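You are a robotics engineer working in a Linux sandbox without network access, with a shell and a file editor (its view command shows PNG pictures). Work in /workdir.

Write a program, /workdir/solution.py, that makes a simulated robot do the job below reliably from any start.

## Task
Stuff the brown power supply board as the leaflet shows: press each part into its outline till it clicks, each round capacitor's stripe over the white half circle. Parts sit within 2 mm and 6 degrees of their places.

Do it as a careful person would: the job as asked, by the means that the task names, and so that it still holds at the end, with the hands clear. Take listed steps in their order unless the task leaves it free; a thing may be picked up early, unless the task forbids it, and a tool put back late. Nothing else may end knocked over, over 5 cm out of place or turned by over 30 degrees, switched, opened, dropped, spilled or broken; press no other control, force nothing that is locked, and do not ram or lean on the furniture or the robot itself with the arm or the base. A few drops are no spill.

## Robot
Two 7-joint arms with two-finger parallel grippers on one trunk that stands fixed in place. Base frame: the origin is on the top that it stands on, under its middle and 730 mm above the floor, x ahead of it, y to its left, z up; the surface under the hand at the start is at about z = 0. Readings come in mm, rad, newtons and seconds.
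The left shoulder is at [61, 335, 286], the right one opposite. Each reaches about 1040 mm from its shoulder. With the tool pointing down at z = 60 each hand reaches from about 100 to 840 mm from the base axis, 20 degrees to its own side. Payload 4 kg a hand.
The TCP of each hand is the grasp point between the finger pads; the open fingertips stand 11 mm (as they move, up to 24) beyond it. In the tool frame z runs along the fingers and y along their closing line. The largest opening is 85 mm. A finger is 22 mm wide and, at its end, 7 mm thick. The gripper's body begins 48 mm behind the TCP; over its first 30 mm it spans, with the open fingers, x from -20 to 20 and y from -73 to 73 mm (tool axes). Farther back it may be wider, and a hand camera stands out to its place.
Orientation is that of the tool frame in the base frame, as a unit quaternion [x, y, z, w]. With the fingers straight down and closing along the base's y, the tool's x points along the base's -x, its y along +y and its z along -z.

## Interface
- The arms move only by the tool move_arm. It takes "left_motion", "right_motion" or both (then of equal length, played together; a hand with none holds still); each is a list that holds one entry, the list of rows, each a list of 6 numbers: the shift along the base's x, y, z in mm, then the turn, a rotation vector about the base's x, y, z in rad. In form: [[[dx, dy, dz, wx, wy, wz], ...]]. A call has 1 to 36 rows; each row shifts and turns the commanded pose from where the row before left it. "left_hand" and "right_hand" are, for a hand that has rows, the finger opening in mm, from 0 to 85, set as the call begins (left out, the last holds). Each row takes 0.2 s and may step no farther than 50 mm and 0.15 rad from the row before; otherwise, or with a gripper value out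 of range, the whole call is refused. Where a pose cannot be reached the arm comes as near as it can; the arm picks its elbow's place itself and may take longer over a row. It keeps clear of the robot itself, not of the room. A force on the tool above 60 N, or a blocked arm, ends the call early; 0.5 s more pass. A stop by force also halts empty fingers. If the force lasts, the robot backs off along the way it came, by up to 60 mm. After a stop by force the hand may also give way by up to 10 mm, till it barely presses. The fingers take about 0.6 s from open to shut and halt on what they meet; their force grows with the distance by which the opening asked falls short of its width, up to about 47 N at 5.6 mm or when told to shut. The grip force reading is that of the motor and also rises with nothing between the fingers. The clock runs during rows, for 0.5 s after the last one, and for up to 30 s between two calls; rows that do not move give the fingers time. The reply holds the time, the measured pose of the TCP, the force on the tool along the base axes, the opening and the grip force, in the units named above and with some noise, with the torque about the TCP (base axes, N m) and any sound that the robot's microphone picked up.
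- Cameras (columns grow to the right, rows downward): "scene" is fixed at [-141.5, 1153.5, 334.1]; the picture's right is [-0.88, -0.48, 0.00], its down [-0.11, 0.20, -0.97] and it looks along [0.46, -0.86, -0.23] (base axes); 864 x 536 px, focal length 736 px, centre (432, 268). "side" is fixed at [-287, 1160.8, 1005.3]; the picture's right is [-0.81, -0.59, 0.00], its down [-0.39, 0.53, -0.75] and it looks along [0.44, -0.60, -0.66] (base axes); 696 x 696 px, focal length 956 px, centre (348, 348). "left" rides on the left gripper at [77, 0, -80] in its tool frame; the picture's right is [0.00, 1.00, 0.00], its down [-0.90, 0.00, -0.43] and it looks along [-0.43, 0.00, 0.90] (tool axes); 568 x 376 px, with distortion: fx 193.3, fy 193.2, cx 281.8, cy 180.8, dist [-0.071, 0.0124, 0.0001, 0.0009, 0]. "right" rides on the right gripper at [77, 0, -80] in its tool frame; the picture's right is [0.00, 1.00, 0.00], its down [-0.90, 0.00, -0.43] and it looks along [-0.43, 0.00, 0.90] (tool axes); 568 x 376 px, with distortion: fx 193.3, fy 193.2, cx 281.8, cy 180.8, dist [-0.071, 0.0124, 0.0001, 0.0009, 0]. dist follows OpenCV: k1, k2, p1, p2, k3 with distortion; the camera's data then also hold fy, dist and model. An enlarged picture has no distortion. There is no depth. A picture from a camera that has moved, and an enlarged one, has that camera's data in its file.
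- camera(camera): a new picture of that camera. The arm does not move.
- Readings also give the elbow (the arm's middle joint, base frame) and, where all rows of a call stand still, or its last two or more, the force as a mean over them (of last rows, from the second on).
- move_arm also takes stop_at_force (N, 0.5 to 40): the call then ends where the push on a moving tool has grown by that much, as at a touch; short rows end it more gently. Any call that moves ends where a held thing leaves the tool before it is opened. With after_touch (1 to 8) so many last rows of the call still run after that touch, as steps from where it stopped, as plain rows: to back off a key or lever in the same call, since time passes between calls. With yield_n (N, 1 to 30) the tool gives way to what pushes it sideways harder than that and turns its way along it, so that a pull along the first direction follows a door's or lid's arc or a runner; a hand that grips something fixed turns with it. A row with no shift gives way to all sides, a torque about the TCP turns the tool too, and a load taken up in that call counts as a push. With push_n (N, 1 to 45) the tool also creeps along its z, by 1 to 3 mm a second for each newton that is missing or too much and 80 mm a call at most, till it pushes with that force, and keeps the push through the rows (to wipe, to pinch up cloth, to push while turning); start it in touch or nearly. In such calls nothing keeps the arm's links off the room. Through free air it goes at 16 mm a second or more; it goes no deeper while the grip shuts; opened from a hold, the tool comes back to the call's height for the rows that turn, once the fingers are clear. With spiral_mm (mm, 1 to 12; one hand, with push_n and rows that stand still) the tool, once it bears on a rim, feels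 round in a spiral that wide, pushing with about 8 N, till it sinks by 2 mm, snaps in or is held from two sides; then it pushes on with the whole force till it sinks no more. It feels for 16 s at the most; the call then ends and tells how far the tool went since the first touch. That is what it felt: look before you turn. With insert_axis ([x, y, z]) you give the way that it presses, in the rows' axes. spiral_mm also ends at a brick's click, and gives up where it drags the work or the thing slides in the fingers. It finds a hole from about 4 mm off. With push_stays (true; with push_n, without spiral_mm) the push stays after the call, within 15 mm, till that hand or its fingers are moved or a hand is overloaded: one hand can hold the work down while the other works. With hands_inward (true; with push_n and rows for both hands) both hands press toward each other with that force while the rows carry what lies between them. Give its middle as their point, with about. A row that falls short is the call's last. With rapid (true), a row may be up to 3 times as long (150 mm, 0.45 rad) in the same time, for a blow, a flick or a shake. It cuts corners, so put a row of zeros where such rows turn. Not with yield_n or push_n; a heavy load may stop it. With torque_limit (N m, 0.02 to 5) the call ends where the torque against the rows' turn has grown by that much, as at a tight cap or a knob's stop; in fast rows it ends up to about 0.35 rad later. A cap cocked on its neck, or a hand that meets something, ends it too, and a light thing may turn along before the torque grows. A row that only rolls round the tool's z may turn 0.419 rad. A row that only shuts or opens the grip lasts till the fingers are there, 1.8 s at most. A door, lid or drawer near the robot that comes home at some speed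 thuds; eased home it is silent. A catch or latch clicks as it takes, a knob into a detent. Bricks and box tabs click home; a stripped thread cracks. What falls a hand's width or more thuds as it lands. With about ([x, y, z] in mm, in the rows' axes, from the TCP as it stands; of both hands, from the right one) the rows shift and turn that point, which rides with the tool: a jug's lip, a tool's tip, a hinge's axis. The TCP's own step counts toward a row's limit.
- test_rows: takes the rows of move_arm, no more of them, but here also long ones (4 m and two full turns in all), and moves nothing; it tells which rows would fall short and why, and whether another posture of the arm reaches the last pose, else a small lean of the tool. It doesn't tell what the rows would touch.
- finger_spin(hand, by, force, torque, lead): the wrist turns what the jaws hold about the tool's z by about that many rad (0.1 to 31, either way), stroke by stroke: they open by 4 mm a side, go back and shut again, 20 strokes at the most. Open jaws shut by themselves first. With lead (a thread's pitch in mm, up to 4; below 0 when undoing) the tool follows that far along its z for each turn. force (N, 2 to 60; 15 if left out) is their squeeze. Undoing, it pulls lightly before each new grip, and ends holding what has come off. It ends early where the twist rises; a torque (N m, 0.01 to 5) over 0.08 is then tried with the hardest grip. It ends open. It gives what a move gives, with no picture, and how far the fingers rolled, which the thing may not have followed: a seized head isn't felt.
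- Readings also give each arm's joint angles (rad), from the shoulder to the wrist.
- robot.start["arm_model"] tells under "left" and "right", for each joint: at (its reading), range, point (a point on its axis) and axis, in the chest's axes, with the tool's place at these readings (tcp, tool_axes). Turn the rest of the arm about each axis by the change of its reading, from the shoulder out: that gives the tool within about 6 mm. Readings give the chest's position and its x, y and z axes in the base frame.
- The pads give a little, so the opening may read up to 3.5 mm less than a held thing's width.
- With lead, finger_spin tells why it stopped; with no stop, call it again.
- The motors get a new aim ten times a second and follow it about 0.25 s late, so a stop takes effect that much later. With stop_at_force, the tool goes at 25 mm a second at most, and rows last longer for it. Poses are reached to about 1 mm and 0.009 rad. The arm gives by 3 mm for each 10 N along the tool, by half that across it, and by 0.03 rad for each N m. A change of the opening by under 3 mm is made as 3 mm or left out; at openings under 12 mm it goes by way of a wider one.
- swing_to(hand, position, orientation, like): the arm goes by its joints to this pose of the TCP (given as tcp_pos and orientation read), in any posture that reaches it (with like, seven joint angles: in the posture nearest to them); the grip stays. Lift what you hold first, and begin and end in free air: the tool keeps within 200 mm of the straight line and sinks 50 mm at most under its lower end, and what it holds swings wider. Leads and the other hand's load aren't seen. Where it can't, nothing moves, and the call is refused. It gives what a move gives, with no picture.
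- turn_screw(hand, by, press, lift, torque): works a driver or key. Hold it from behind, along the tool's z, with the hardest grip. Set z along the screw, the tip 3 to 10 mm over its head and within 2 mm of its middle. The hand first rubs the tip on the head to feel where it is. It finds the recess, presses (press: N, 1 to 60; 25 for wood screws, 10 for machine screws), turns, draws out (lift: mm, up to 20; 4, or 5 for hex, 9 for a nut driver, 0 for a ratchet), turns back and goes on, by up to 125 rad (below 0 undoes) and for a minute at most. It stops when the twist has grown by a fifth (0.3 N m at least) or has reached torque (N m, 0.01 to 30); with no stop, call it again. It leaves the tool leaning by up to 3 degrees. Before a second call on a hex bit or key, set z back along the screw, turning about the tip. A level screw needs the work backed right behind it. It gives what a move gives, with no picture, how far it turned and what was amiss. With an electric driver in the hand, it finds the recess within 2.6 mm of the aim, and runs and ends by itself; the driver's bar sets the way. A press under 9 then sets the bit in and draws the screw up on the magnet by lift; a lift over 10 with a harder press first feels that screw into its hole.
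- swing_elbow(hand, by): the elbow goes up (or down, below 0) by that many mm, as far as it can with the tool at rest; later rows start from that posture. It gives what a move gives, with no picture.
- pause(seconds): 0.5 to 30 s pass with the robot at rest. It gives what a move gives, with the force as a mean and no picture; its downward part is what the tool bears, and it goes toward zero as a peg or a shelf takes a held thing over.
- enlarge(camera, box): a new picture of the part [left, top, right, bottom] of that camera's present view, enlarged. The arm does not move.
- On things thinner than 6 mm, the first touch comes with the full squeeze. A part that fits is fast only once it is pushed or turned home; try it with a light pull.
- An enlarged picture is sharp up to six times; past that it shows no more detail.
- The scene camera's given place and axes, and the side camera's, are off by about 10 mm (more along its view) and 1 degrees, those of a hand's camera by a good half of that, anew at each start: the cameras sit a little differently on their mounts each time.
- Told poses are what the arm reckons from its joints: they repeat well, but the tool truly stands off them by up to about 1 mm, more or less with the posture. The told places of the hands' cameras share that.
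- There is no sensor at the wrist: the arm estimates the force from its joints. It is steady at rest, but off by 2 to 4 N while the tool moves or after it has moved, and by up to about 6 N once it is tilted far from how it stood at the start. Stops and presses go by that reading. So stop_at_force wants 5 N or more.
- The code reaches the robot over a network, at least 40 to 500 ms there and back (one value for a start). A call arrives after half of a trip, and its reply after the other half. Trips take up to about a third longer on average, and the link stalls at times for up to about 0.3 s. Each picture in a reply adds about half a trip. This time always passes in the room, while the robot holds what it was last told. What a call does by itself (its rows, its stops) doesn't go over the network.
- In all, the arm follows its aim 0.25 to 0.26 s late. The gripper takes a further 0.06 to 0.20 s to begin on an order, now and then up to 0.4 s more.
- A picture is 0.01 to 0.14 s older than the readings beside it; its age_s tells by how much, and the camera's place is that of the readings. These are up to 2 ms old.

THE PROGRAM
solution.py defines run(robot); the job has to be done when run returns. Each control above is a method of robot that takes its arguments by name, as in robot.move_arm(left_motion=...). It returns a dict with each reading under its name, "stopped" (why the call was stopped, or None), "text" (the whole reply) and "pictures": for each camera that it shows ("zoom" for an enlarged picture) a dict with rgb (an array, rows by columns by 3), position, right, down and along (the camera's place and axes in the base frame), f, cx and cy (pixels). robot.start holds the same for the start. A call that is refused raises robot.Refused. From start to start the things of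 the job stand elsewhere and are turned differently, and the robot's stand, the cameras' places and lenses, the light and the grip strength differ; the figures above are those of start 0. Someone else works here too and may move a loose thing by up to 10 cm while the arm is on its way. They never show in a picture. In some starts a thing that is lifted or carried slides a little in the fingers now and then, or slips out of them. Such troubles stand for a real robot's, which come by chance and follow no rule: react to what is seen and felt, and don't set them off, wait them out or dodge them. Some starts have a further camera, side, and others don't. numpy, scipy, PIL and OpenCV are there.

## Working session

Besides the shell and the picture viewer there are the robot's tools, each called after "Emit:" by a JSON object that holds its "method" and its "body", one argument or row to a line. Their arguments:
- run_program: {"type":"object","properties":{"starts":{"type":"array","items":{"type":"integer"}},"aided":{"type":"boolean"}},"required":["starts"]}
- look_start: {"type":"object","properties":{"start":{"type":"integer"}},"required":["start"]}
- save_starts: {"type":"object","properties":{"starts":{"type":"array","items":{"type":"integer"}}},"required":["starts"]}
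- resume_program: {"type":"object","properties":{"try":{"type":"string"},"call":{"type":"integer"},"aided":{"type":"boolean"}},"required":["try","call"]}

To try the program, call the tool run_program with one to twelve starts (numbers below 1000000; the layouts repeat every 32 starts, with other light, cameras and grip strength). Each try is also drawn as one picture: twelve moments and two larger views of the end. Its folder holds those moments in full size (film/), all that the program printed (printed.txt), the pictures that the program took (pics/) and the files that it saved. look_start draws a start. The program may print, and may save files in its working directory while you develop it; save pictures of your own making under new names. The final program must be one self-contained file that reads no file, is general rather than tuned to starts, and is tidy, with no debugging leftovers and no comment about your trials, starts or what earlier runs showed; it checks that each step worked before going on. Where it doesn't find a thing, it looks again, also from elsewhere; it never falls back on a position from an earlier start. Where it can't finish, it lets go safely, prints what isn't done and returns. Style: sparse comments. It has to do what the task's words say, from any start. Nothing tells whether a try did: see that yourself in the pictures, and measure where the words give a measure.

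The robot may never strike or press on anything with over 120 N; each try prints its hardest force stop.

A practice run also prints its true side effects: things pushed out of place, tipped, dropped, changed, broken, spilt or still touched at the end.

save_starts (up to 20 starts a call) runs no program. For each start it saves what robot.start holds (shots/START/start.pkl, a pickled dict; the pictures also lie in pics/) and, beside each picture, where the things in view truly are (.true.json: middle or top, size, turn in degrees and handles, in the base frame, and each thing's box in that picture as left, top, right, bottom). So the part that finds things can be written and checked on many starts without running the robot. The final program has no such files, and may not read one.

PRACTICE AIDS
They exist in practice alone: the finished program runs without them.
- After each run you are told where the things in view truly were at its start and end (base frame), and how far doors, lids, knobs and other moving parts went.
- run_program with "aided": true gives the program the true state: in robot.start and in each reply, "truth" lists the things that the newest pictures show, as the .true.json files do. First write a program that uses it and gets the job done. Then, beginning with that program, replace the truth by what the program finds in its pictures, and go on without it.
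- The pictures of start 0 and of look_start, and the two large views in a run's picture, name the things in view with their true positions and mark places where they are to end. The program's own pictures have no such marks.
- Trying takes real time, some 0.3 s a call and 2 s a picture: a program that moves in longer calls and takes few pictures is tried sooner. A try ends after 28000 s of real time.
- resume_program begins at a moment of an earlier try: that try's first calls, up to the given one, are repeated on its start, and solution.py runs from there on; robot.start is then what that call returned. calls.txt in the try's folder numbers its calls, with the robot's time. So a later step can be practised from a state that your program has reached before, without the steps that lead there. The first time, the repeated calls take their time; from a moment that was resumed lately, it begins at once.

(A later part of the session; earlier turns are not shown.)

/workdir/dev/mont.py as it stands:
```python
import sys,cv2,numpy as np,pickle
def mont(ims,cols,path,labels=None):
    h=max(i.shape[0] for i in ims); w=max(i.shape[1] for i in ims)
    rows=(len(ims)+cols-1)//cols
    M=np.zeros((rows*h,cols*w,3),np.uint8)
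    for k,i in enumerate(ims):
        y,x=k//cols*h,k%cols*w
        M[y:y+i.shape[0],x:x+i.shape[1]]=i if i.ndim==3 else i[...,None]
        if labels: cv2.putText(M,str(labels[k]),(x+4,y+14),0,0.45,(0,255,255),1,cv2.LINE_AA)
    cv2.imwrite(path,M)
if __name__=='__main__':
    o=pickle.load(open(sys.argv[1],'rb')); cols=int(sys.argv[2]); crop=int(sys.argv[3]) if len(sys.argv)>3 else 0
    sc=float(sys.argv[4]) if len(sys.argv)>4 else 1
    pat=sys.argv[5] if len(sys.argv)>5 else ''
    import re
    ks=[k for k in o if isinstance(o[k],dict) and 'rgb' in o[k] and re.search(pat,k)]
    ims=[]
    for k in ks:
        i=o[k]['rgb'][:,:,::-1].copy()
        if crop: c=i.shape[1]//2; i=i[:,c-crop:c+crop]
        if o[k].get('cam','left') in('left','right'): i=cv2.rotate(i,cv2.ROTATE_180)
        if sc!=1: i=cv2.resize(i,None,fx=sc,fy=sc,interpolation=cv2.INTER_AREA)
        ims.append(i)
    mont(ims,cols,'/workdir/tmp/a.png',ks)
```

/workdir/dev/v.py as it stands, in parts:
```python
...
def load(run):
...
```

```bash
cd /workdir && cat src/i_*.py src/j_*.py; cat dev/hooks.py dev/run_tests.py
```

```text
# The job

class Job:
    def __init__(self, rig):
        self.rig = rig
        rig.room = [Solid(3000, 3000, (-100, 60)), Solid((0, 400), 2000, (0, 320), shift(450) @ turn(Y, 31)), Solid((680, 900), 2000, (0, 2000))]
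        self.bench, self.scout, self.planner, self.lacking = None, None, None, 0

    def prepare(self):
        _TAG[0] = 'cal'
        for _ in range(3):
            with suppress(Trouble, self.rig.robot.Refused):
                self.bench = Bench(calibrate(self.rig, find_board(self.rig)))
                break
        else:
            raise Hopeless('the board and its holes were not made out')
        self.scout, self.planner = Scout(self.rig, self.bench), Planner(self.rig, self.bench)
        self.scout.first_survey()
        self.lacking = len(self.scout.lacking())

    def held(self, hand):
        return self.rig.holding(hand).moved(self.rig.pose(hand))

    def hold(self, hand, gap=4.0):
        return Hold(inv(self.rig.holding(hand).pose), self.rig.opening(hand) + 0.3, 0, gap, hand=hand)

    def rise(self, hand):
        """Lifts a hand straight out of the clutter."""
        height = self.rig.pose(hand)[2, 3]
        top = max([45] + [p.middle[2] + p.kind.high[2] / 2 for p in (self.bench.seated if self.bench else [])])
        if height < top + 70:
            self.rig.step(hand, (top + 75 - height) * Z, pace=20)

    def approach(self, hand, goal, way, guarded=30):
        """Brings the tool to a goal, the last stretch gently and along a given way. Tells how far short a touch stopped it."""
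        rig, near = self.rig, shift(*-guarded * way) @ goal
        stopped = rig.line(hand, near, pace=25, rest=2, stop_at_force=14)
        if stopped or max(apart(rig.pose(hand), near)) > 3:
            raise Trouble(f'the {hand} hand does not get near: {stopped}')
        stopped = rig.line(hand, goal, pace=5, rest=2, stop_at_force=7)
        short = (goal - rig.pose(hand))[:3, 3] @ way
        debug('approach', hand, (goal - rig.pose(hand))[:3, 3], round(apart(goal, rig.pose(hand))[1], 2), rig.force(hand), bool(stopped))
        if stopped:
            rig.step(hand, -1.0 * way)
        return short

    def grip(self, hand, width):
        self.rig.fingers(hand, 0, rest=6)
        debug('grip', hand, round(width, 1), self.rig.opening(hand), self.rig.state[hand + '_gripper_force'], self.rig.force(hand))
        return abs(self.rig.opening(hand) - width + 0.8) < 3.2

    def own_view(self, hand, part):
        view = self.rig.glance(hand, part.middle, part.kind.reach + (4 if self.rig.load[hand] else 8))
        view.slack = 0.05
        return view

    def in_hand(self, hand):
        """A held part as the hand's own camera shows it."""
        _TAG[0] = 'load'
        part = self.held(hand)
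        view = self.own_view(hand, part)
        axes = aimed(part.middle - view.pose[:3, 3], view.tool[:3, 1])[:3, :3]
        seen = self.bench.track([view], part, (1.5, 0.4, 0.3, 1, 2.5, 1), axes)[0]
        debug('load', hand, 'score %.2f' % seen.score, np.round(seen.apart(part), 1), (seen.middle - part.middle) @ axes, versus(part))
        keep(seen, [view], part)
        return seen

    def pick(self, part, hold):
        rig, bench, hand = self.rig, self.bench, hold.hand
        rig.focus = part.middle
        rig.fingers(hand, hold.opening, rest=1)
        part.tried.append((hand, part.pose @ hold.pose))
        rig.travel(hand, hold.entry)
        rig.call('pause', seconds=0.5)
        _TAG[0] = 'hover'
        view = self.own_view(hand, part)
        seen = bench.track([view], part, (1.3, 1.3, 0.5, 1.5, 1.5, 2.5))[0]
        # A capacitor that has only rolled is gripped as was planned.
        lying = seen.pose @ turn(Z, part.kind.round * twist_between(inv(part.pose) @ seen.pose, np.eye(4)))
        far, angle = seen.apart(part)[0], apart(lying, part.pose)[1]
        debug('hover', 'score %.2f' % seen.score, seen.middle - part.middle, round(angle, 1), versus(seen))
        keep(seen, [view], part)
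        bench.loose.remove(part)
        goal, begin = lying @ hold.pose, rig.pose(hand)
        try:
            if seen.score < 0.45 or far > 4 or angle > 8:
                raise Trouble('a part does not lie as it did')
            if self.approach(hand, goal, goal[:3, 2]) > 2:
                raise Trouble('the fingers met something')
            if not self.grip(hand, hold.width):
                rig.fingers(hand, hold.opening)
                raise Trouble('a grip missed')
        except Trouble:
            rig.line(hand, begin, pace=15)
            self.rise(hand)
            if self.revisit(part) and len(part.tried) > 1:
                self.scout.follow(self.scout.overview(part.middle * [1, 1, 0]), 4)
            raise
        rig.load[hand] = seen.moved(inv(rig.pose(hand)))
        rig.step(hand, 25 * hold.out, pace=6, rest=0)
        self.rise(hand)

    def revisit(self, part):
        """Looks anew where a part was, and notes it if it is there."""
        _TAG[0] = 'revisit'
        again = self.scout.inspect([key for key in KINDS if KINDS[key] is part.kind], part.middle)
        if again:
            again.moves, again.tried = part.moves, part.tried
        return again

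    def drag(self, part):
        """Shifts a part that cannot be gripped where it lies."""
        rig = self.rig
        self.bench.loose.remove(part)
        rig.focus, part.tried = part.middle, []
        try:
            hand, goal, entry, way = self.planner.dragging(part)
            debug('drag', part.kind.label, part.middle, hand, way)
            rig.fingers(hand, 0, rest=1)
            rig.travel(hand, entry)
            self.approach(hand, shift(z=-5) @ goal, -Z)
            rig.step(hand, 35 * way, pace=5, stop_at_force=15)
            part.middle = part.middle + (rig.pose(hand) - goal)[:3, 3] * [1, 1, 0]
            self.rise(hand)
        finally:
            self.revisit(part)

    def put_down(self, hand, moves=0):
        """Lays a held part on a free spot that both hands reach."""
        rig, load = self.rig, self.rig.holding(hand)
        pose, entry = self.planner.resting(hand)
        rig.travel(hand, entry)
        part = Part(load.kind, pose)
        part.moves = moves
        self.approach(hand, shift(z=-4) @ pose @ inv(load.pose), -Z)
        rig.fingers(hand, rig.opening(hand) + 12)
        rig.load[hand] = None
        self.rise(hand)
        self.revisit(part)

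    def measure(self, holder, views, twins=True):
        """Fits a held part to the other camera's views and the hand's own. Gives the fits as the other arm has them."""
        rig, part = self.rig, self.held(holder)
        own = self.own_view(holder, part)
        own.slack = 1.2
        for view in views:
            view.slack = 0.3
        found = self.bench.track(views + [own], part, (2.5, 2.5, 2.5, 4, 4, 4), twins=twins)
        best = found[0]
        debug('measure', holder, len(views), 'score %.2f lead %.2f' % (best.score, lead(found)), best.middle - part.middle, round(best.apart(part)[1], 1), versus(best))
        keep(best, views + [own], part)
        if best.score > 0.3:
            rig.load[holder] = best.moved(inv(own.tool) @ shift(*-best.offset))
        return found

    def examine(self, holder, views=()):
        """Looks at a held part with the other camera till it is sure which way round it is."""
        views, rig = list(views), self.rig
        for count in range(4):
            part = self.held(holder)
            wish = 0.6 * SIGHTS @ part.pose[:3, 2] - np.abs(SIGHTS @ part.pose[:3, 2]) + part.kind.round * np.abs(SIGHTS @ part.pose[:3, 1])
            if count or not views:
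                _TAG[0] = 'examine'
                own = View(None, 0, (0, 0), rig.pose(holder) @ rig.mount[holder])
                views.append(self.scout.another_look(part.middle, part.kind.reach + 6, views + [own], wish))
            found = self.measure(holder, views)
            if lead(found) > 0.06 and found[0].score > SURE:
                break
        if found[0].score < 0.3:
            raise Trouble('a held part is not made out')
        return views, found[0]

    def show(self, hand):
        """Holds a part up between the arms and measures how it sits in the fingers."""
        ways = slant(90 if hand == 'right' else -90, [0, 25, 50])
        self.rig.reach(hand, (aimed(ways, X, [330, 0, 200])[:, None] @ turn(Z, range(0, 360, 30))).reshape(-1, 4, 4))
        self.examine(hand)

    def hand_over(self, giver, lasts):
        """Passes a part to the other hand, and gives that hand's hold."""
        rig, planner, taker = self.rig, self.planner, OTHER[giver]
        for _ in range(3):
            rig.travel(giver, planner.offer(self.hold(giver), lasts))
            views, part = self.examine(giver)
            for _ in range(3):
                last, entry = planner.taking(self.hold(giver), lasts, part)
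                if last is None:
                    break
                if max(apart(rig.pose(taker), part.pose @ last.pose @ shift(z=-75))) < 12 and len(views) > 1:
                    return self.take(giver, last, part)
                rig.fingers(taker, last.opening, rest=1)
                rig.travel(taker, entry)
                rig.call('pause', seconds=0.5)
                _TAG[0] = 'taker'
                views.append(rig.glance(taker, part.middle, part.kind.reach + 6))
                part = self.measure(giver, views)[0]
        raise Trouble('the hands do not meet')

    def take(self, giver, last, part):
        rig, taker, goal = self.rig, last.hand, part.pose @ last.pose
        rig.fingers(taker, last.opening, rest=1)
        if self.approach(taker, goal, goal[:3, 2]) > 1.5 or not self.grip(taker, last.width):
            rig.fingers(taker, last.opening)
            rig.step(taker, -70 * goal[:3, 2], pace=15)
            last.cost += 2
            raise Trouble('the taking hand did not get hold')
        rig.load[taker], rig.load[giver] = part.moved(inv(goal)), None
        rig.fingers(giver, rig.opening(giver) + 9)
        rig.step(giver, -25 * rig.pose(giver)[:3, 2], pace=6, rest=0)
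        rig.step(giver, -45 * rig.pose(giver)[:3, 2], pace=15, rest=3)
        _TAG[0] = 'giver'
        self.examine(taker, [rig.glance(giver, part.middle, part.kind.reach + 6)])
        return last

    def push(self, hand, most):
        """Presses straight down, harder step by step, till something snaps in or gives way."""
        rig, start, zero = self.rig, self.rig.pose(hand), self.rig.force(hand)
        force, total, moved, by = 0 * Z, 0 * Z, 0 * Z, -2.2 * Z
        for _ in range(20):
            if 'snap' in rig.heard or force[2] > most or moved[2] < -5.5:
                break
            stopped = rig.step(hand, by, pace=2, rest=2)
            total, moved, force = total + by, (rig.pose(hand) - start)[:3, 3], rig.force(hand) - zero
            debug(' push', moved, force, total, stopped, rig.heard)
            if stopped:
                return 'snap' in rig.heard
            # The arm gives more along the tool than across it; this keeps the force upright.
            by = 0.2 * force * [1, 1, 0] + (total - moved) * min(5.5 / max(force[2], 1), 1.5)
            by = by if by[2] < -1 else -2.2 * Z
        rig.step(hand, moved - total, pace=5)
        return 'snap' in rig.heard

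    def feel(self, hand, seat, offset):
        """Sets a held part on its place and feels for the holes. Tells whether the pins went in."""
        rig = self.rig
        if self.approach(hand, shift(*offset, PIN + 1.5) @ seat @ self.hold(hand).pose, -Z, guarded=22) > 2:
            return False
        rig.heard = ''
        stopped = rig.rows(hand, np.zeros((2, 6)), push_n=4, spiral_mm=3, insert_axis=[0, 0, -1]) or ''
        *aside, height = (self.held(hand).pose - seat)[:3, 3]
        debug('spiral', apply(inv(seat), self.held(hand).pose[:3, 3]), rig.force(hand), [l[-30:] for l in rig.state['text'].splitlines() if 'first touch' in l], (stopped or '')[22:-46], rig.heard)
        return 'snap' in rig.heard or norm(aside) < 3.5 and height < (PIN + 0.5 if 'sank' in stopped else PIN / 2)

    def insert(self, hand, seat):
        rig, bench, kind = self.rig, self.bench, self.held(hand).kind
        for count, offset in enumerate([(0, 0), (0, 0), (0, 0), (2.5, 0), (-2.5, 0), (0, 2.5), (0, -2.5)]):
            if count in (1, 2):
                self.show(hand)
            hold = self.hold(hand, gap=0.5)
            (entry,), (cost,) = self.planner.entries(hand, seat @ hold.pose, -Z, (70, 100, 140))
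            if np.isinf(cost) or min(hold.gaps([p.solids[0] for p in bench.seated], seat)) < -0.5:
                raise Trouble('a part cannot be seated as it is held')
            rig.travel(hand, entry)
            far, angle = self.in_hand(hand).apart(self.held(hand))
            if (far < 1 and angle < 4 or count >= 2) and self.feel(hand, seat, offset):
                break
            self.rise(hand)
        else:
            raise Trouble('the pins do not find their holes')
        if kind.round and 'snap' not in rig.heard:
            twist = twist_between(self.in_hand(hand).pose, seat)
            debug('twist', round(twist, 1))
            if abs(twist) > 1.2:
                rig.line(hand, seat @ turn(Z, np.clip(twist, -8, 8)) @ inv(seat) @ rig.pose(hand), rest=2)
        home, lean = self.push(hand, 30), rig.pose(hand)[:3, :3]
        rig.load[hand] = None
        rig.fingers(hand, rig.opening(hand) + 5)
        self.rise(hand)
        self.confirm(hand, Part(kind, seat), home, lean)

    def confirm(self, hand, part, home, lean):
        """Notes a part as seated if it has clicked, or does under a harder press, and its stripe is where it belongs."""
        _TAG[0] = 'seated'
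        bench, view = self.bench, self.own_view(hand, part)
        found = bench.track([view], part, (1.5, 1.5, 0.8, 2, 2, 2), twins=part.kind.round)
        seen = found[0]
        debug('seated', home, 'score %.2f lead %.2f' % (seen.score, lead(found)), seen.middle - part.middle, round(seen.apart(part)[1], 1), 'twist %.1f' % twist_between(seen.pose, part.pose), versus(seen))
        keep(seen, [view], part)
        turned = part.kind.round and seen.score > SURE and lead(found) > 0.1 and abs(twist_between(seen.pose, part.pose)) > 5.3
        if turned or not home and (seen.score < 0.3 or seen.apart(part)[0] > 6 or not self.press(hand, seen, lean)):
            self.revisit(part)
            raise Trouble('a part did not click home as it should')
        bench.seated.append(part)
        self.rig.room = bench.room()

    def press(self, hand, part, lean):
        """Presses a part home with the tips of the shut fingers."""
        rig = self.rig
        rig.fingers(hand, 0)
        tips = grid([-11, 0, 11], [0], [fingertip(0)]) @ lean.T
        top = apply(part.pose, np.r_[part.kind.pins.mean(0), part.kind.high[2]])
        goal = frame(lean, top - tips[tips[:, 2] < tips[:, 2].min() + 1].mean(0) - 5 * Z)
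        home = self.approach(hand, goal, -Z) < 9 and self.push(hand, 50)
        self.rise(hand)
        return home

    def choose(self, kind, lasts):
        """The part to move next, one of this kind or one that is in the way, and the hold for it, if there is one."""
        bench, scout, planner = self.bench, self.scout, self.planner
        scout.search(lambda: len(scout.lacking()) <= self.lacking, rounds=3)
        if not scout.search(lambda: any(p.kind is kind for p in bench.loose)):
            raise Hopeless(f'a {kind.name} was not found')
        self.lacking = len(scout.lacking())
        strays = [p for p in bench.loose if bench.ground(p.middle) > BOARD_TOP - 2]
        wanted, options = strays[:1] or [p for p in bench.loose if p.kind is kind], []
        for part in wanted:
            hold = len(part.tried) < 4 and planner.plan(part, lasts if part.kind is kind else [])
            options += [(part, hold)] if hold else []
            if hold and hold.cost < 3:
                break
        if options:
            return min(options, key=lambda o: o[1].cost)
        for part in bench.loose:
            hold = part not in wanted and norm(part.middle - wanted[0].middle) < 70 and planner.plan(part, [])
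            if hold:
                return part, hold
        return wanted[0], None

    def stuff(self, slot):
        rig, kind, seat = self.rig, KINDS[slot[0]], self.bench.seat(slot)
        lasts = self.planner.last_holds(kind, seat)
        for _ in range(20):
            try:
                self.recover()
                part, hold = self.choose(kind, lasts)
                if hold is None:
                    self.drag(part)
                    continue
                debug('==', slot, round(rig.state['time']), part.kind.label, part.middle, hold.hand, hold.aim, 'cost %.1f w %.1f gap %.1f' % (hold.cost, hold.width, hold.gap), hold.pose[:3, 1], 'down', (part.pose @ hold.pose)[:3, 2])
                self.pick(part, hold)
                if hold.aim == 'move':
                    self.put_down(hold.hand, part.moves + 1)
                    continue
                if hold.aim == 'give':
                    hold = self.hand_over(hold.hand, lasts)
                else:
                    self.show(hold.hand)
                return self.insert(hold.hand, hold.seat)
            except (Trouble, rig.robot.Refused) as trouble:
                debug('TROUBLE', round(rig.state['time']), trouble)
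        raise Hopeless(f'a {kind.name} could not be seated')

    def recover(self):
        """Leaves both hands empty and in free air."""
        for hand in HANDS:
            self.rise(hand)
        for hand in HANDS:
            if self.rig.load[hand]:
                self.put_down(hand)

    def finish(self):
        """Lets go of what is held and takes the hands away."""
        rig = self.rig
        for _ in range(3):
            with suppress(Trouble, rig.robot.Refused):
                self.recover()
                for hand in HANDS:
                    rig.park(hand)
                return
        for hand in HANDS:
            if rig.load[hand]:
                rig.step(hand, -rig.pose(hand)[2, 3] * Z, stop_at_force=7)
                rig.fingers(hand, rig.opening(hand) + 12)
                self.rise(hand)


def run(robot):
    job, todo = Job(Rig(robot)), list(SLOTS)
    try:
        job.prepare()
        dump(job)
        while todo:
            job.stuff(todo[0])
            todo.pop(0)
    except (Trouble, Hopeless, robot.Refused) as trouble:
        print(f'Stopped: {trouble}.')
    finally:
        job.finish()
    debug('END', len(SLOTS) - len(todo), 'cpu', _time.process_time(), 'time', job.rig.state['time'])
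    print('Not seated: ' + ', '.join(KINDS[slot[0]].name for slot in todo) if todo else 'All parts are seated.')


import time as _time, pickle as _pickle
_LOG = open('log.txt', 'w')
_TRACE = open('trace.txt', 'w')
_TAG = ['']
_TRUTH = [None]
_N = [0]
np.set_printoptions(suppress=True, precision=2, linewidth=250)


def debug(*a):
    print(*a, file=_LOG, flush=True)


def trace(name, arguments, state):
    _N[0] += 1
    hand = arguments.get('hand') or ('left' if 'left_motion' in arguments else 'right' if 'right_motion' in arguments else 'left')
    rows = np.array(arguments.get(hand + '_motion', [[[0] * 6]]))[0]
    print(_N[0], state['time'], name, hand, len(rows), rows.sum(0), {k: v for k, v in arguments.items() if 'motion' not in k and k not in ('hand', 'like', 'orientation', 'position')},
          state[hand + '_tcp_pos'], state[hand + '_contact_force'], state[hand + '_grip_width'], state['stopped'],
          [l for l in state['text'].splitlines() if 'heard' in l or 'first touch' in l or 'short' in l], file=_TRACE, flush=True)


def _packed(view):
    d = dict(view.__dict__); d['raw'] = [(s.half, s.pose, s.radius) for s in d.pop('solids')]
    return d


def record(view, reply):
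    _N[0] += 1
    _TRUTH[0] = reply.get('truth')
    view.tag, view.n, view.truth = _TAG[0], _N[0], reply.get('truth')
    with open('views.pkl', 'ab') as f:
        _pickle.dump(_packed(view), f)


def keep(part, views, prior):
    with open('fits.pkl', 'ab') as f:
        _pickle.dump((_TAG[0], _N[0], part.kind.label, part.pose, part.score, [(v.n, v.slack) for v in views], prior.pose), f)


def versus(part):
    truth = _TRUTH[0]
    if isinstance(truth, dict):
        truth = truth.get('things')
    best = min([t for t in truth or [] if t['name'] == part.kind.name], key=lambda t: norm(part.middle - t['centre']), default=None)
    return '#%d' % _N[0] + ('' if best is None else ' err %s' % (apply(part.pose, (part.kind.hull.min(0) + part.kind.hull.max(0)) / 2) - best['centre']).round(1))


def dump(job):
    rig = job.rig
    _pickle.dump(dict(mount=rig.mount, board=job.bench.board, white=rig.white, loose=[(p.kind.label, p.pose, p.score) for p in job.bench.loose], fixed={k: [(s.half, s.pose, s.radius) for s in getattr(job.bench, k)] for k in ('pads', 'leaflet')}, n=_N[0]), open('cal.pkl', 'wb'))
    debug('lacking', job.scout.lacking(), '#', _N[0], 't', rig.state['time'])


def run(robot):
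    job = Job(Rig(robot))
    rig = job.rig
    job.prepare()
    dump(job)
    bench = job.bench
    for key in ('teal', 'green', 'sink'):
        part = next(p for p in bench.loose if p.kind is KINDS[key])
        before = part.middle
        try:
            job.drag(part)
        except Trouble as t:
            debug('TROUBLE', t)
        debug('dragged', key, before, part.middle)
    plain = job.insert
    def wrong(hand, seat):
        job.insert = plain
        for a in (180, 170, -170):
            if np.isfinite(job.planner.entries(hand, seat @ turn(Z, a) @ job.hold(hand).pose, -Z, (70, 100, 140))[1][0]):
                break
        confirm = job.confirm
        def once(hand, part, home, lean):
            job.confirm = confirm
            return confirm(hand, Part(part.kind, seat), home, lean)
        job.confirm = once
        return plain(hand, seat @ turn(Z, 180))
    job.insert = wrong
    job.stuff(SLOTS[10])
    job.stuff(SLOTS[7])
    job.stuff(SLOTS[8])
    job.stuff(SLOTS[14])
    def drop(hand, seat):
        job.insert = plain
        T = bench.board @ shift(*drops.pop(), 45) @ turn(Z, 0) @ job.hold(hand).pose
        (entry,), (cost,) = job.planner.entries(hand, T, -Z, (20, 50, 90))
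        rig.travel(hand, entry)
        rig.fingers(hand, 60)
        rig.load[hand] = None
        raise Trouble('dropped on purpose')
    drops = [(50, 10), (80, -5), (60, -20)]
    for slot in (SLOTS[9], SLOTS[11], SLOTS[15]):
        job.insert = drop
        try:
            job.stuff(slot)
        except Hopeless as h:
            debug('HOPELESS', h)
    job.finish()
```

```bash
cd /workdir && cat dev/v.py dev/ed.py; ls runs | tail -12; ls runs/023*; python3 - <<'E'
import pickle
d=pickle.load(open('/tmp/v23.pkl','rb'))
print(type(d), len(d))
k=list(d)[:3] if isinstance(d,dict) else d[:1]
print(k if isinstance(d,dict) else k[0].keys())
E
```

```text
import sys,os,glob,pickle,time
_src=''.join(open(f).read() for f in sorted(glob.glob('/workdir/src/[a-z]_*.py')))
open('/tmp/_all.py','w').write(_src)
exec(compile(_src,'/tmp/_all.py','exec'))
sys.path.insert(0,'/workdir/dev')
from mont import mont
np.set_printoptions(suppress=True,precision=2,linewidth=200)
def debug(*a): print(*a)
def record(*a): pass
def load(run):
    vs=[]
    with open(f'/workdir/runs/{run}/views.pkl','rb') as f:
        while True:
            try: d=pickle.load(f)
            except EOFError: break
            v=View.__new__(View); v.__dict__.update(d); vs.append(v)
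            if 'raw' in d: v.solids=[Solid(*h,p,r) for h,p,r in d['raw']]
            if 'balls' in d:
                v.solids=[x.moved(v.tool) for x in hand_solids(v.opening)]+FRAME_SOLIDS
                for (P,r),h in zip(v.balls,HANDS):
                    P=P[0]; v.solids+=[Solid(r, r, (-r, norm(P[b] - P[a]) + r), aimed(P[b] - P[a], X + 0.3 * Y, P[a])) for a, b, r in [(0, 7, 52), (7, 13, 46)]+[(13,17,60)]*(h!=v.hand)]
    return vs
def cal(run): return pickle.load(open(f'/workdir/runs/{run}/cal.pkl','rb'))
def upright(v,size=376,gamma=.7):
    d=v.pixels(v.pose[:3,3]+v.pose[:3,:3]@np.r_[(np.array([284,188])-v.centre)/v.f,1]*170+[[0,0,0],[0,0,10]]); d=d[1]-d[0]
    a=np.degrees(np.arctan2(d[0],-d[1])) if norm(d)>8 else 0
    M=cv2.getRotationMatrix2D((284,188),a,size/376); M[0,2]-=284-size/2; M[1,2]-=188-size/2
    return M
def draw(v,shape,T,size=376,gamma=.7,zoom=1,col=(0,0,255),center=None):
    P=apply(T,shape.middle) if center is None else center
    eye=v.pose[:3,3]; far=norm(P-eye); sc=size/(2*shape.reach+10)*zoom
    C=View(None,sc*far,(size/2,size/2),aimed(P-eye,-Z+0.05*v.pose[:3,1],eye))
    st=(np.arange(size)-size/2)/C.f; rays=grid(st,st,[1])[:,[1,0,2]].reshape(size,size,3)@C.pose[:3,:3].T
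    im=cv2.remap(v.rgb,v.pixels(eye+rays).astype('f4'),None,cv2.INTER_CUBIC); im=np.ascontiguousarray((255*(im[...,::-1]/255)**gamma).astype('u1'))
    e=shape.aspect((eye-P)@T[:3,:3],30)[1]
    for p in C.pixels(apply(T,e[:,:3])): cv2.circle(im,(int(p[0]*16),int(p[1]*16)),12,col,-1,cv2.LINE_AA,4)
    return im
def lying(kind,c,yaw,tilt=90):
    R=turn(Z,yaw-90*kind.round)@turn(X,tilt)@(turn(Z,90) if kind.round else np.eye(4))
    return shift(*c)@R@shift(*-(kind.middle-[0,0,2]))
def crop(v,P,reach,size=300,gamma=.7):
    eye=v.pose[:3,3]; far=norm(P-eye); sc=size/(2*reach)
    C=View(None,sc*far,(size/2,size/2),aimed(P-eye,-Z+0.05*v.pose[:3,1],eye))
    st=(np.arange(size)-size/2)/C.f; rays=grid(st,st,[1])[:,[1,0,2]].reshape(size,size,3)@C.pose[:3,:3].T
    im=cv2.remap(v.rgb,v.pixels(eye+rays).astype('f4'),None,cv2.INTER_CUBIC); return np.ascontiguousarray((255*(im[...,::-1]/255)**gamma).astype('u1'))
def mosaic(vs,plane,xs,ys,gamma=.7):
    G=apply(plane,grid(xs,ys,[0])).reshape(len(xs),len(ys),3)
    out=np.zeros(G.shape,'u1'); best=np.full(G.shape[:2],1e9)
    for v in vs:
        im,seen=v.flat(plane,xs,ys)
        eye=v.pose[:3,3]; d=norm(G[...,:2]-eye[:2],axis=2)
        s=G[::4,::4]; hid=np.zeros(s.shape[:2],bool)
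        for so in [x.moved(v.tool,3) for x in hand_solids(v.opening)[:8]]+FRAME_SOLIDS: hid|=so.entry(eye,s-eye)<1
        hid=cv2.resize(hid.astype('u1'),G.shape[1::-1],interpolation=0)
        d=d+1000.*hid+(2000 if v.f<300 else 0)
        m=seen&(d<best); out[m]=im[m]; best[m]=d[m]
    return np.ascontiguousarray((255*(out[::-1,::-1,::-1]/255)**gamma).astype('u1'))
def wire(v,solids,gamma=.55,cols=[(0,0,255),(0,255,0),(255,0,0),(255,0,255),(0,200,255)],im=None):
    if im is None: im=np.ascontiguousarray((255*(v.rgb[...,::-1]/255)**gamma).astype('u1'))
    for k,s in enumerate(solids):
        C=grid(*[(-h,h) for h in s.half])
        for i in range(8):
            for b in (1,2,4):
                if not i&b:
                    L=np.linspace(C[i],C[i|b],max(2,int(norm(C[i]-C[i|b])/(900/v.f)))); W=apply(s.pose,L); W=W[(W-v.pose[:3,3])@v.pose[:3,2]>20]
                    for p in v.pixels(W):
                        if abs(p).max()<2000: cv2.circle(im,(int(p[0]*16),int(p[1]*16)),10,cols[k%len(cols)],-1,cv2.LINE_AA,4)
    return im

import json
def truth(s):
    out={}
    for f in glob.glob(f'/workdir/shots/{s}/pics/*.true.json'):
        for t in json.load(open(f))['things']: out[(t['name'],tuple(t['centre']))]=t
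    names={k.name:key for key,k in KINDS.items()}
    return [(names[t['name']],t) for t in out.values() if t['name'] in names]
def whiten(vs):
    for h in HANDS:
        mine=[v for v in vs if v.hand==h]
        px=np.vstack([cv2.blur(v.rgb,(5,5))[::8,::8] for v in mine]); hu,sa,br=hues(px,np.ones(3)); w=np.median(px[(sa<0.2)&(br>70)&(br<235)],0)
        for v in mine: v.white=w/w.mean()
def surveyed(s,run='017'):
    r='%s_start%d'%(run,s); vs=[v for v in load(r) if v.tag.startswith('survey')]; whiten(vs)
    b=Bench(cal(r)['board']); tiles=[v for v in vs if v.f>300]
    b.find_pads(tiles); b.find_leaflet([v for v in vs if v.f<300]); return b,tiles,vs
def censused(s,run='020'):
    r='%s_start%d'%(run,s); L=load(r); vs=[v for v in L if v.tag=='survey']; whiten(vs)
    global debug; d=debug; debug=lambda *a:0
    b=Bench(cal(r)['board']); tiles=[v for v in vs if v.f>300]
    b.find_pads(tiles); b.find_leaflet([v for v in vs if v.f<300]); debug=d
    G={}
    for v in L:
        if v.tag.startswith('clue'): G.setdefault(v.tag,[]).append(v)
    loose=[Part(KINDS[k],T,sc) for k,T,sc in pickle.load(open(f'/workdir/runs/{r}/loose.pkl','rb'))]
    return b,tiles,[(t.split()[2],float(t.split()[3]),np.array(t.split()[4:],float),V) for t,V in G.items()],loose
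STARTS=[0,2,4,5,6,7,8,9,11,12]
def allcases(starts=None,name='cases'):
    C=pickle.load(open(f'/workdir/tmp/{name}.pkl','rb'))
    for s in starts or STARTS:
        d,G=pickle.load(open(f'/workdir/tmp/case{s}.pkl','rb')); b=Bench.__new__(Bench); b.__dict__.update(d)
        for c,g in zip([c for c in C if c['s']==s],G): yield c,b,g[3]
class FakeRobot:
    def __init__(self,s): self.start=pickle.load(open(f'/workdir/shots/{s}/start.pkl','rb'))
def planning(s,run='020'):
    d,G=pickle.load(open(f'/workdir/tmp/case{s}.pkl','rb')); b=Bench.__new__(Bench); b.__dict__.update(d)
    b.loose=[b.settled(Part(KINDS[k],T,sc)) for k,T,sc in pickle.load(open(f'/workdir/runs/{run}_start{s}/loose.pkl','rb'))]
    rig=Rig(FakeRobot(s)); rig.room=b.room(); return rig,b,Planner(rig,b)
def fits(run):
    out=[]
    with open(f'/workdir/runs/{run}/fits.pkl','rb') as f:
        while True:
            try: out.append(pickle.load(f))
            except EOFError: break
    return out
def views_n(run,ns):
    out={}
    with open(f'/workdir/runs/{run}/views.pkl','rb') as f:
        while len(out)<len(set(ns)):
            try: d=pickle.load(f)
            except EOFError: break
            if d['n'] in ns:
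                v=View.__new__(View); v.__dict__.update(d); v.solids=[Solid(*h,p,r) for h,p,r in d['raw']]; out[d['n']]=v
    return out
def sheet(ims,cols,path='/workdir/tmp/a.png'):
    h,w=ims[0].shape[:2]; rows=-(-len(ims)//cols); S=np.zeros((rows*h,cols*w,3),'u1')
    for i,im in enumerate(ims): S[i//cols*h:(i//cols+1)*h,i%cols*w:(i%cols+1)*w]=im
    cv2.imwrite(path,S)
def label(im,t): cv2.putText(im,t,(3,14),0,0.45,(0,0,0),3); cv2.putText(im,t,(3,14),0,0.45,(0,255,255),1); return im
def benched(run):
    c=cal(run); b=Bench(c['board'])
    for k,L in c['fixed'].items(): setattr(b,k,[Solid(*h,p,r) for h,p,r in L])
    return b
import os
os.chdir('/workdir')
def sub(f,a,b,n=1):
    f='src/'+[x for x in os.listdir('src') if x.startswith(f)][0] if '/' not in f else f
    s=open(f).read(); assert s.count(a)>=1,(f,a); assert n==0 or s.count(a)==1,('many',f,a); open(f,'w').write(s.replace(a,b))
020_start9
021_start0
021_start2
021_start4
021_start5
022_start0
022_start1
022_start2
022_start3
022_start6
022_start7
023_start4
cal.pkl
calls.txt
film
film.png
fits.pkl
log.txt
pics
printed.txt
solution.py
trace.txt
views.pklTraceback (most recent call last):
  File "<stdin>", line 2, in <module>
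AttributeError: Can't get attribute 'View' on <module '__main__' from '<stdin>'>
```

```bash
cd /workdir && grep -n -E "TROUBLE|END|HOPE" runs/022*/log.txt | cut -c1-150
```

```text
runs/022_start0/log.txt:88:TROUBLE 1080 a grip missed
runs/022_start0/log.txt:332:TROUBLE 2909 the right arm was stopped: stopped (right hand): the held thing left the tool; the commanded pose is now the 
runs/022_start0/log.txt:338:TROUBLE 2971 the left arm was stopped: stopped (left hand): the held thing left the tool; the commanded pose is now the me
runs/022_start0/log.txt:370:TROUBLE 3277 a part did not click home
runs/022_start0/log.txt:431:END 19 cpu 147.374112973 time 3697.8
runs/022_start1/log.txt:94:TROUBLE 1220 the right arm was stopped: stopped (right hand): the held thing left the tool; the commanded pose is now the m
runs/022_start1/log.txt:346:TROUBLE 3039 the right arm was stopped: stopped (right hand): the held thing left the tool; the commanded pose is now the 
runs/022_start1/log.txt:414:TROUBLE 3476 a part does not lie as it did
runs/022_start1/log.txt:419:TROUBLE 3510 a part slipped out
runs/022_start1/log.txt:451:END 19 cpu 172.32315733 time 3770.8
runs/022_start2/log.txt:414:END 19 cpu 132.081502633 time 2761.1
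runs/022_start3/log.txt:370:TROUBLE 2534 a part did not click home
runs/022_start3/log.txt:386:END 18 cpu 244.357944467 time 3152.9
runs/022_start6/log.txt:76:TROUBLE 1131 the left arm was stopped: stopped (left hand): the held thing left the tool; the commanded pose is now the mea
runs/022_start6/log.txt:162:TROUBLE 1673 a part slipped out
runs/022_start6/log.txt:175:TROUBLE 1892 a part slipped out
runs/022_start6/log.txt:351:TROUBLE 2983 a part slipped out
runs/022_start6/log.txt:414:TROUBLE 3372 the right arm was stopped: stopped (right hand): the held thing left the tool; the commanded pose is now the 
runs/022_start6/log.txt:454:END 19 cpu 254.257029314 time 3597.4
runs/022_start7/log.txt:33:TROUBLE 628 a grip missed
runs/022_start7/log.txt:71:TROUBLE 896 the right arm was stopped: stopped (right hand): the held thing left the tool; the commanded pose is now the me
runs/022_start7/log.txt:241:TROUBLE 2039 a part slipped out
runs/022_start7/log.txt:334:TROUBLE 2664 the left arm was stopped: stopped (left hand): the held thing left the tool; the commanded pose is now the me
runs/022_start7/log.txt:389:TROUBLE 3006 the taking hand did not get hold
runs/022_start7/log.txt:401:TROUBLE 3105 the left arm was stopped: stopped (left hand): the held thing left the tool; the commanded pose is now the me
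runs/022_start7/log.txt:405:TROUBLE 3144 the right hand does not get near: None
runs/022_start7/log.txt:409:TROUBLE 3189 the right hand does not get near: None
runs/022_start7/log.txt:413:TROUBLE 3220 the left hand does not get near: None
runs/022_start7/log.txt:417:TROUBLE 3256 the left hand does not get near: None
runs/022_start7/log.txt:421:TROUBLE 3296 the right hand does not get near: None
runs/022_start7/log.txt:425:TROUBLE 3327 the left hand does not get near: None
runs/022_start7/log.txt:429:TROUBLE 3372 the right hand does not get near: None
runs/022_start7/log.txt:433:TROUBLE 3408 the left hand does not get near: None
runs/022_start7/log.txt:437:TROUBLE 3444 the right hand does not get near: None
runs/022_start7/log.txt:441:TROUBLE 3486 the right hand does not get near: None
runs/022_start7/log.txt:446:TROUBLE 3530 the fingers met something
runs/022_start7/log.txt:451:TROUBLE 3580 the fingers met something
runs/022_start7/log.txt:452:END 17 cpu 179.424032235 time 3580.4
```

```bash
cd /workdir && sed -n '360,386p' runs/022_start3/log.txt | cut -c1-220; echo ......; sed -n '385,452p' runs/022_start7/log.txt | cut -c1-170 | head -50
```

```text
 push [ 0.2 -0.1 -0.2] [-1.2  0.5  5.2] [ 0.   0.  -2.2] None 
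 push [ 0.3 -0.2 -0.3] [-2.   0.6 10.4] [-0.45  0.21 -4.32] None 
 push [ 0.2 -0.3 -0.3] [-1.7  0.6 14.7] [-1.25  0.54 -6.44] None 
 push [ 0.2 -0.2 -0.5] [-1.3 -1.9 19.5] [-2.13  0.97 -8.74] None 
 push [ 0.2 -0.6 -0.5] [-1.6  0.8 24.2] [ -3.05   0.93 -11.06] None 
 push [ 0.6  0.  -1.2] [ 0.2 -1.6 26.4] [ -4.11   1.43 -13.46] None 
 push [ 0.6 -0.4 -3.8] [ 1.2  0.5 28.7] [ -5.05   1.41 -16.01] None 
 push [ 0.6 -0.3 -5.1] [ 2.3 -0.6 31. ] [ -5.89   1.86 -18.35] None 
seated False score 0.36 [-0.2  -0.4   0.03] 0.2 #1335
inspect revisit ['sink'] [380.45 224.1   46.34] sink score 0.40 lead 0.03 3 [380.12 223.66  47.39] [-0.   -0.01  1.  ] 2534
TROUBLE 2534 a part did not click home
inspect clue 1 any 0.61 411.6 245.4 11.0 ['sink', 'short', 'black', 'long'] [411.63 245.41  11.  ] black score 0.23 lead 0.00 3 [413.82 227.21  25.23] [ 0.37  0.71 -0.6 ] 2583
inspect clue 2 any 0.49 415.2 378.8 11.0 ['sink', 'short', 'black', 'long'] [415.17 378.83  11.  ] black score 0.23 lead 0.01 3 [418.37 370.83  30.02] [ 0.13  0.87 -0.47] 2620
inspect clue 3 any 0.48 129.1 335.0 11.0 ['sink', 'short', 'black', 'long'] [129.05 334.95  11.  ] black score 0.37 lead 0.06 3 [111.67 326.86   6.91] [-0.45  0.89 -0.07] 2648
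inspect clue 4 any 0.46 414.8 346.7 11.0 ['sink', 'short', 'black', 'long'] [414.84 346.75  11.  ] sink score 0.29 lead 0.01 2 [412.46 328.08  32.98] [ 0.84 -0.02  0.54] 2673
inspect clue 5 any 0.46 414.7 310.6 11.0 ['sink', 'short', 'black', 'long'] [414.68 310.57  11.  ] black score 0.25 lead 0.01 3 [418.58 301.17   6.65] [0.69 0.72 0.04] 2718
inspect clue 6 any 0.45 414.6 276.7 11.0 ['sink', 'short', 'black', 'long'] [414.59 276.73  11.  ] black score 0.20 lead 0.00 3 [412.19 291.14  21.23] [0.52 0.85 0.02] 2750
inspect clue 1 any 0.55 72.3 -7.4 11.0 ['sink', 'short', 'black', 'long'] [72.32 -7.36 11.  ] short score 0.27 lead 0.01 2 [74.66 -1.9  13.75] [ 0.3  -0.08 -0.95] 2798
inspect clue 1 dark 1.42 56.8 -7.7 11.0 ['black', 'choke', 'teal', 'sink'] [56.81 -7.66 11.  ] black score 0.37 lead 0.03 3 [ 52.08 -13.9    3.1 ] [ 0.68  0.73 -0.01] 2880
inspect clue 2 any 0.58 417.6 226.0 11.0 ['sink', 'short', 'black', 'long'] [417.61 225.98  11.  ] short score 0.40 lead 0.05 3 [418.07 214.24   7.4 ] [ 0.04 -0.03  1.  ] 2908
inspect clue 3 any 0.57 222.2 238.2 11.0 ['sink', 'short', 'black', 'long'] [222.17 238.2   11.  ] short score 0.30 lead 0.08 3 [221.3  228.44   6.53] [-0.04  0.05 -1.  ] 2943
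inspect clue 1 copper 1.01 402.2 291.0 41.3 ['choke', 'sink'] [402.19 290.95  41.3 ] choke score 0.26 lead 0.01 2 [417.02 298.28  32.81] [-0.74 -0.23 -0.63] 2999
inspect clue 2 dark 1.12 709.9 475.0 11.0 ['black', 'choke', 'teal', 'sink'] [709.95 475.03  11.  ] black score 0.23 lead 0.02 3 [702.78 478.45   7.57] [-0.17  0.92 -0.36] 3036
inspect clue 3 any 0.57 507.5 471.5 11.0 ['sink', 'short', 'black', 'long'] [507.45 471.5   11.  ] black score 0.34 lead 0.02 3 [499.1  474.41   3.94] [0.85 0.52 0.01] 3083
inspect clue 4 any 0.52 61.4 -15.1 11.0 ['sink', 'short', 'black', 'long'] [ 61.4  -15.15  11.  ] short score 0.25 lead 0.03 3 [73.01  0.73  8.18] [ 0.08 -0.77 -0.63] 3124
inspect clue 5 any 0.47 76.7 16.1 11.0 ['sink', 'short', 'black', 'long'] [76.68 16.05 11.  ] short score 0.19 lead 0.05 3 [80.83  9.03  4.43] [-0.18 -0.97  0.15] 3153
END 18 cpu 244.357944467 time 3152.9
......
measure left 1 score 0.88 lead 0.23 [ 0.64 -0.4   0.96] 0.5 #1481
measure left 2 score 0.91 lead 0.17 [ 0.34 -0.4   0.69] 0.2 #1487
approach right [ 0.2  -0.07 -0.56] 0.13 [ 2.1 -3.9  2.2] False
grip right 10.5 15.3 37.9 [ 1.3 -4.   2.2]
TROUBLE 3006 the taking hand did not get hold
approach left [ 0.08  0.43 -4.25] 0.3 [-0.4 -0.2  1.4] True
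inspect revisit ['sink'] [380.  160.    7.5] sink score 1.02 lead 0.14 3 [380.12 159.62   7.51] [-0.  1. -0.] 3047
== ('sink', 23, 58) 3047 sink [432.04 -77.29   7.51] right give cost 1.3 w 40.0 gap 4.5 [1. 0. 0.] down [ 0.01  0.   -1.  ]
hover score 1.21 [ 0.33  0.09 -0.07] 0.4 #1517
approach right [ 0.23 -0.04 -0.24] 0.09 [1.1 0.2 0.9] False
grip right 40.0 40.0 37.5 [1.1 0.3 1.3]
measure right 1 score 0.91 lead 0.14 [0.34 0.09 0.15] 0.5 #1529
measure right 2 score 0.84 lead 0.13 [ 0.21 -0.03  0.45] 0.4 #1535
approach left [-0.59 -0.04  0.54] 0.47 [ 0.5  1.5 -3. ] False
grip left 40.0 40.0 37.9 [ 0.5  1.7 -2.4]
measure left 1 score 0.91 lead 0.14 [-0.15 -0.3  -0.34] 0.5 #1544
TROUBLE 3105 the left arm was stopped: stopped (left hand): the held thing left the tool; the commanded pose is now the measured one
== ('sink', 23, 58) 3105 sink [380.12 159.62   7.51] right give cost 1.3 w 40.0 gap 4.5 [1. 0. 0.] down [ 0.  0. -1.]
hover score 0.92 [ 0.88 -3.21  0.02] 6.0 #1550
inspect revisit ['sink'] [380.12 159.62   7.51] sink score 1.02 lead 0.06 4 [380.72 156.59   7.51] [-0.    1.   -0.01] 3144
TROUBLE 3144 the right hand does not get near: None
== ('sink', 23, 58) 3146 sink [380.72 156.59   7.51] right give cost 1.3 w 40.0 gap 4.5 [-1.  0.  0.] down [ 0.01  0.   -1.  ]
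hover score 1.07 [0.11 0.   0.02] 0.7 #1574
inspect revisit ['sink'] [380.72 156.59   7.51] sink score 1.01 lead 0.05 4 [380.59 156.61   7.51] [-0.    1.   -0.01] 3189
TROUBLE 3189 the right hand does not get near: None
== ('sink', 23, 58) 3191 sink [380.59 156.61   7.51] left give cost 2.0 w 40.0 gap 4.5 [1. 0. 0.] down [ 0.01  0.   -1.  ]
hover score 1.06 [-0.38 -0.25  0.09] 0.2 #1596
inspect revisit ['sink'] [380.59 156.61   7.51] sink score 0.97 lead 0.11 3 [380.22 156.09   7.52] [-0.  1. -0.] 3220
TROUBLE 3220 the left hand does not get near: None
== ('sink', 23, 58) 3222 sink [380.22 156.09   7.52] left give cost 2.1 w 40.0 gap 4.5 [-1.  0.  0.] down [ 0.  0. -1.]
hover score 0.99 [0.96 0.31 0.07] 0.5 #1615
inspect revisit ['sink'] [380.22 156.09   7.52] sink score 0.99 lead 0.13 3 [380.91 156.55   7.5 ] [-0.    1.   -0.01] 3256
TROUBLE 3256 the left hand does not get near: None
== ('sink', 23, 58) 3258 sink [380.91 156.55   7.5 ] right move cost 4.0 w 40.0 gap 4.5 [1. 0. 0.] down [ 0.01  0.   -1.  ]
hover score 1.20 [ 0.09  0.01 -0.05] 0.4 #1636
inspect revisit ['sink'] [380.91 156.55   7.5 ] sink score 1.02 lead 0.06 4 [380.72 156.61   7.51] [-0.    1.   -0.01] 3296
TROUBLE 3296 the right hand does not get near: None
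== ('sink', 23, 58) 3298 sink [380.72 156.61   7.51] left move cost 4.0 w 40.0 gap 4.5 [1. 0. 0.] down [ 0.01  0.   -1.  ]
hover score 1.07 [-0.37 -0.47  0.09] 0.1 #1658
inspect revisit ['sink'] [380.72 156.61   7.51] sink score 0.97 lead 0.11 3 [380.32 156.06   7.52] [-0.  1. -0.] 3327
TROUBLE 3327 the left hand does not get near: None
== ('sink', 23, 58) 3329 sink [380.32 156.06   7.52] right move cost 4.0 w 40.0 gap 4.5 [-1.  0.  0.] down [ 0.  0. -1.]
hover score 1.07 [ 0.26  0.48 -0.02] 0.5 #1679
inspect revisit ['sink'] [380.32 156.06   7.52] sink score 1.02 lead 0.06 4 [380.58 156.58   7.51] [-0.    1.   -0.01] 3372
TROUBLE 3372 the right hand does not get near: None
== ('sink', 23, 58) 3374 sink [380.58 156.58   7.51] left move cost 4.0 w 40.0 gap 4.5 [-1.  0.  0.] down [ 0.01  0.   -1.  ]
hover score 0.90 [ 0.84 -0.14  0.09] 0.6 #1701
inspect revisit ['sink'] [380.58 156.58   7.51] sink score 1.00 lead 0.12 3 [381.1  156.45   7.5 ] [-0.    1.   -0.01] 3408
TROUBLE 3408 the left hand does not get near: None
== ('sink', 23, 58) 3410 sink [381.1  156.45   7.5 ] right give cost 1.6 w 40.0 gap 4.5 [1. 0. 0.] down [ 0.26  0.02 -0.97]
```

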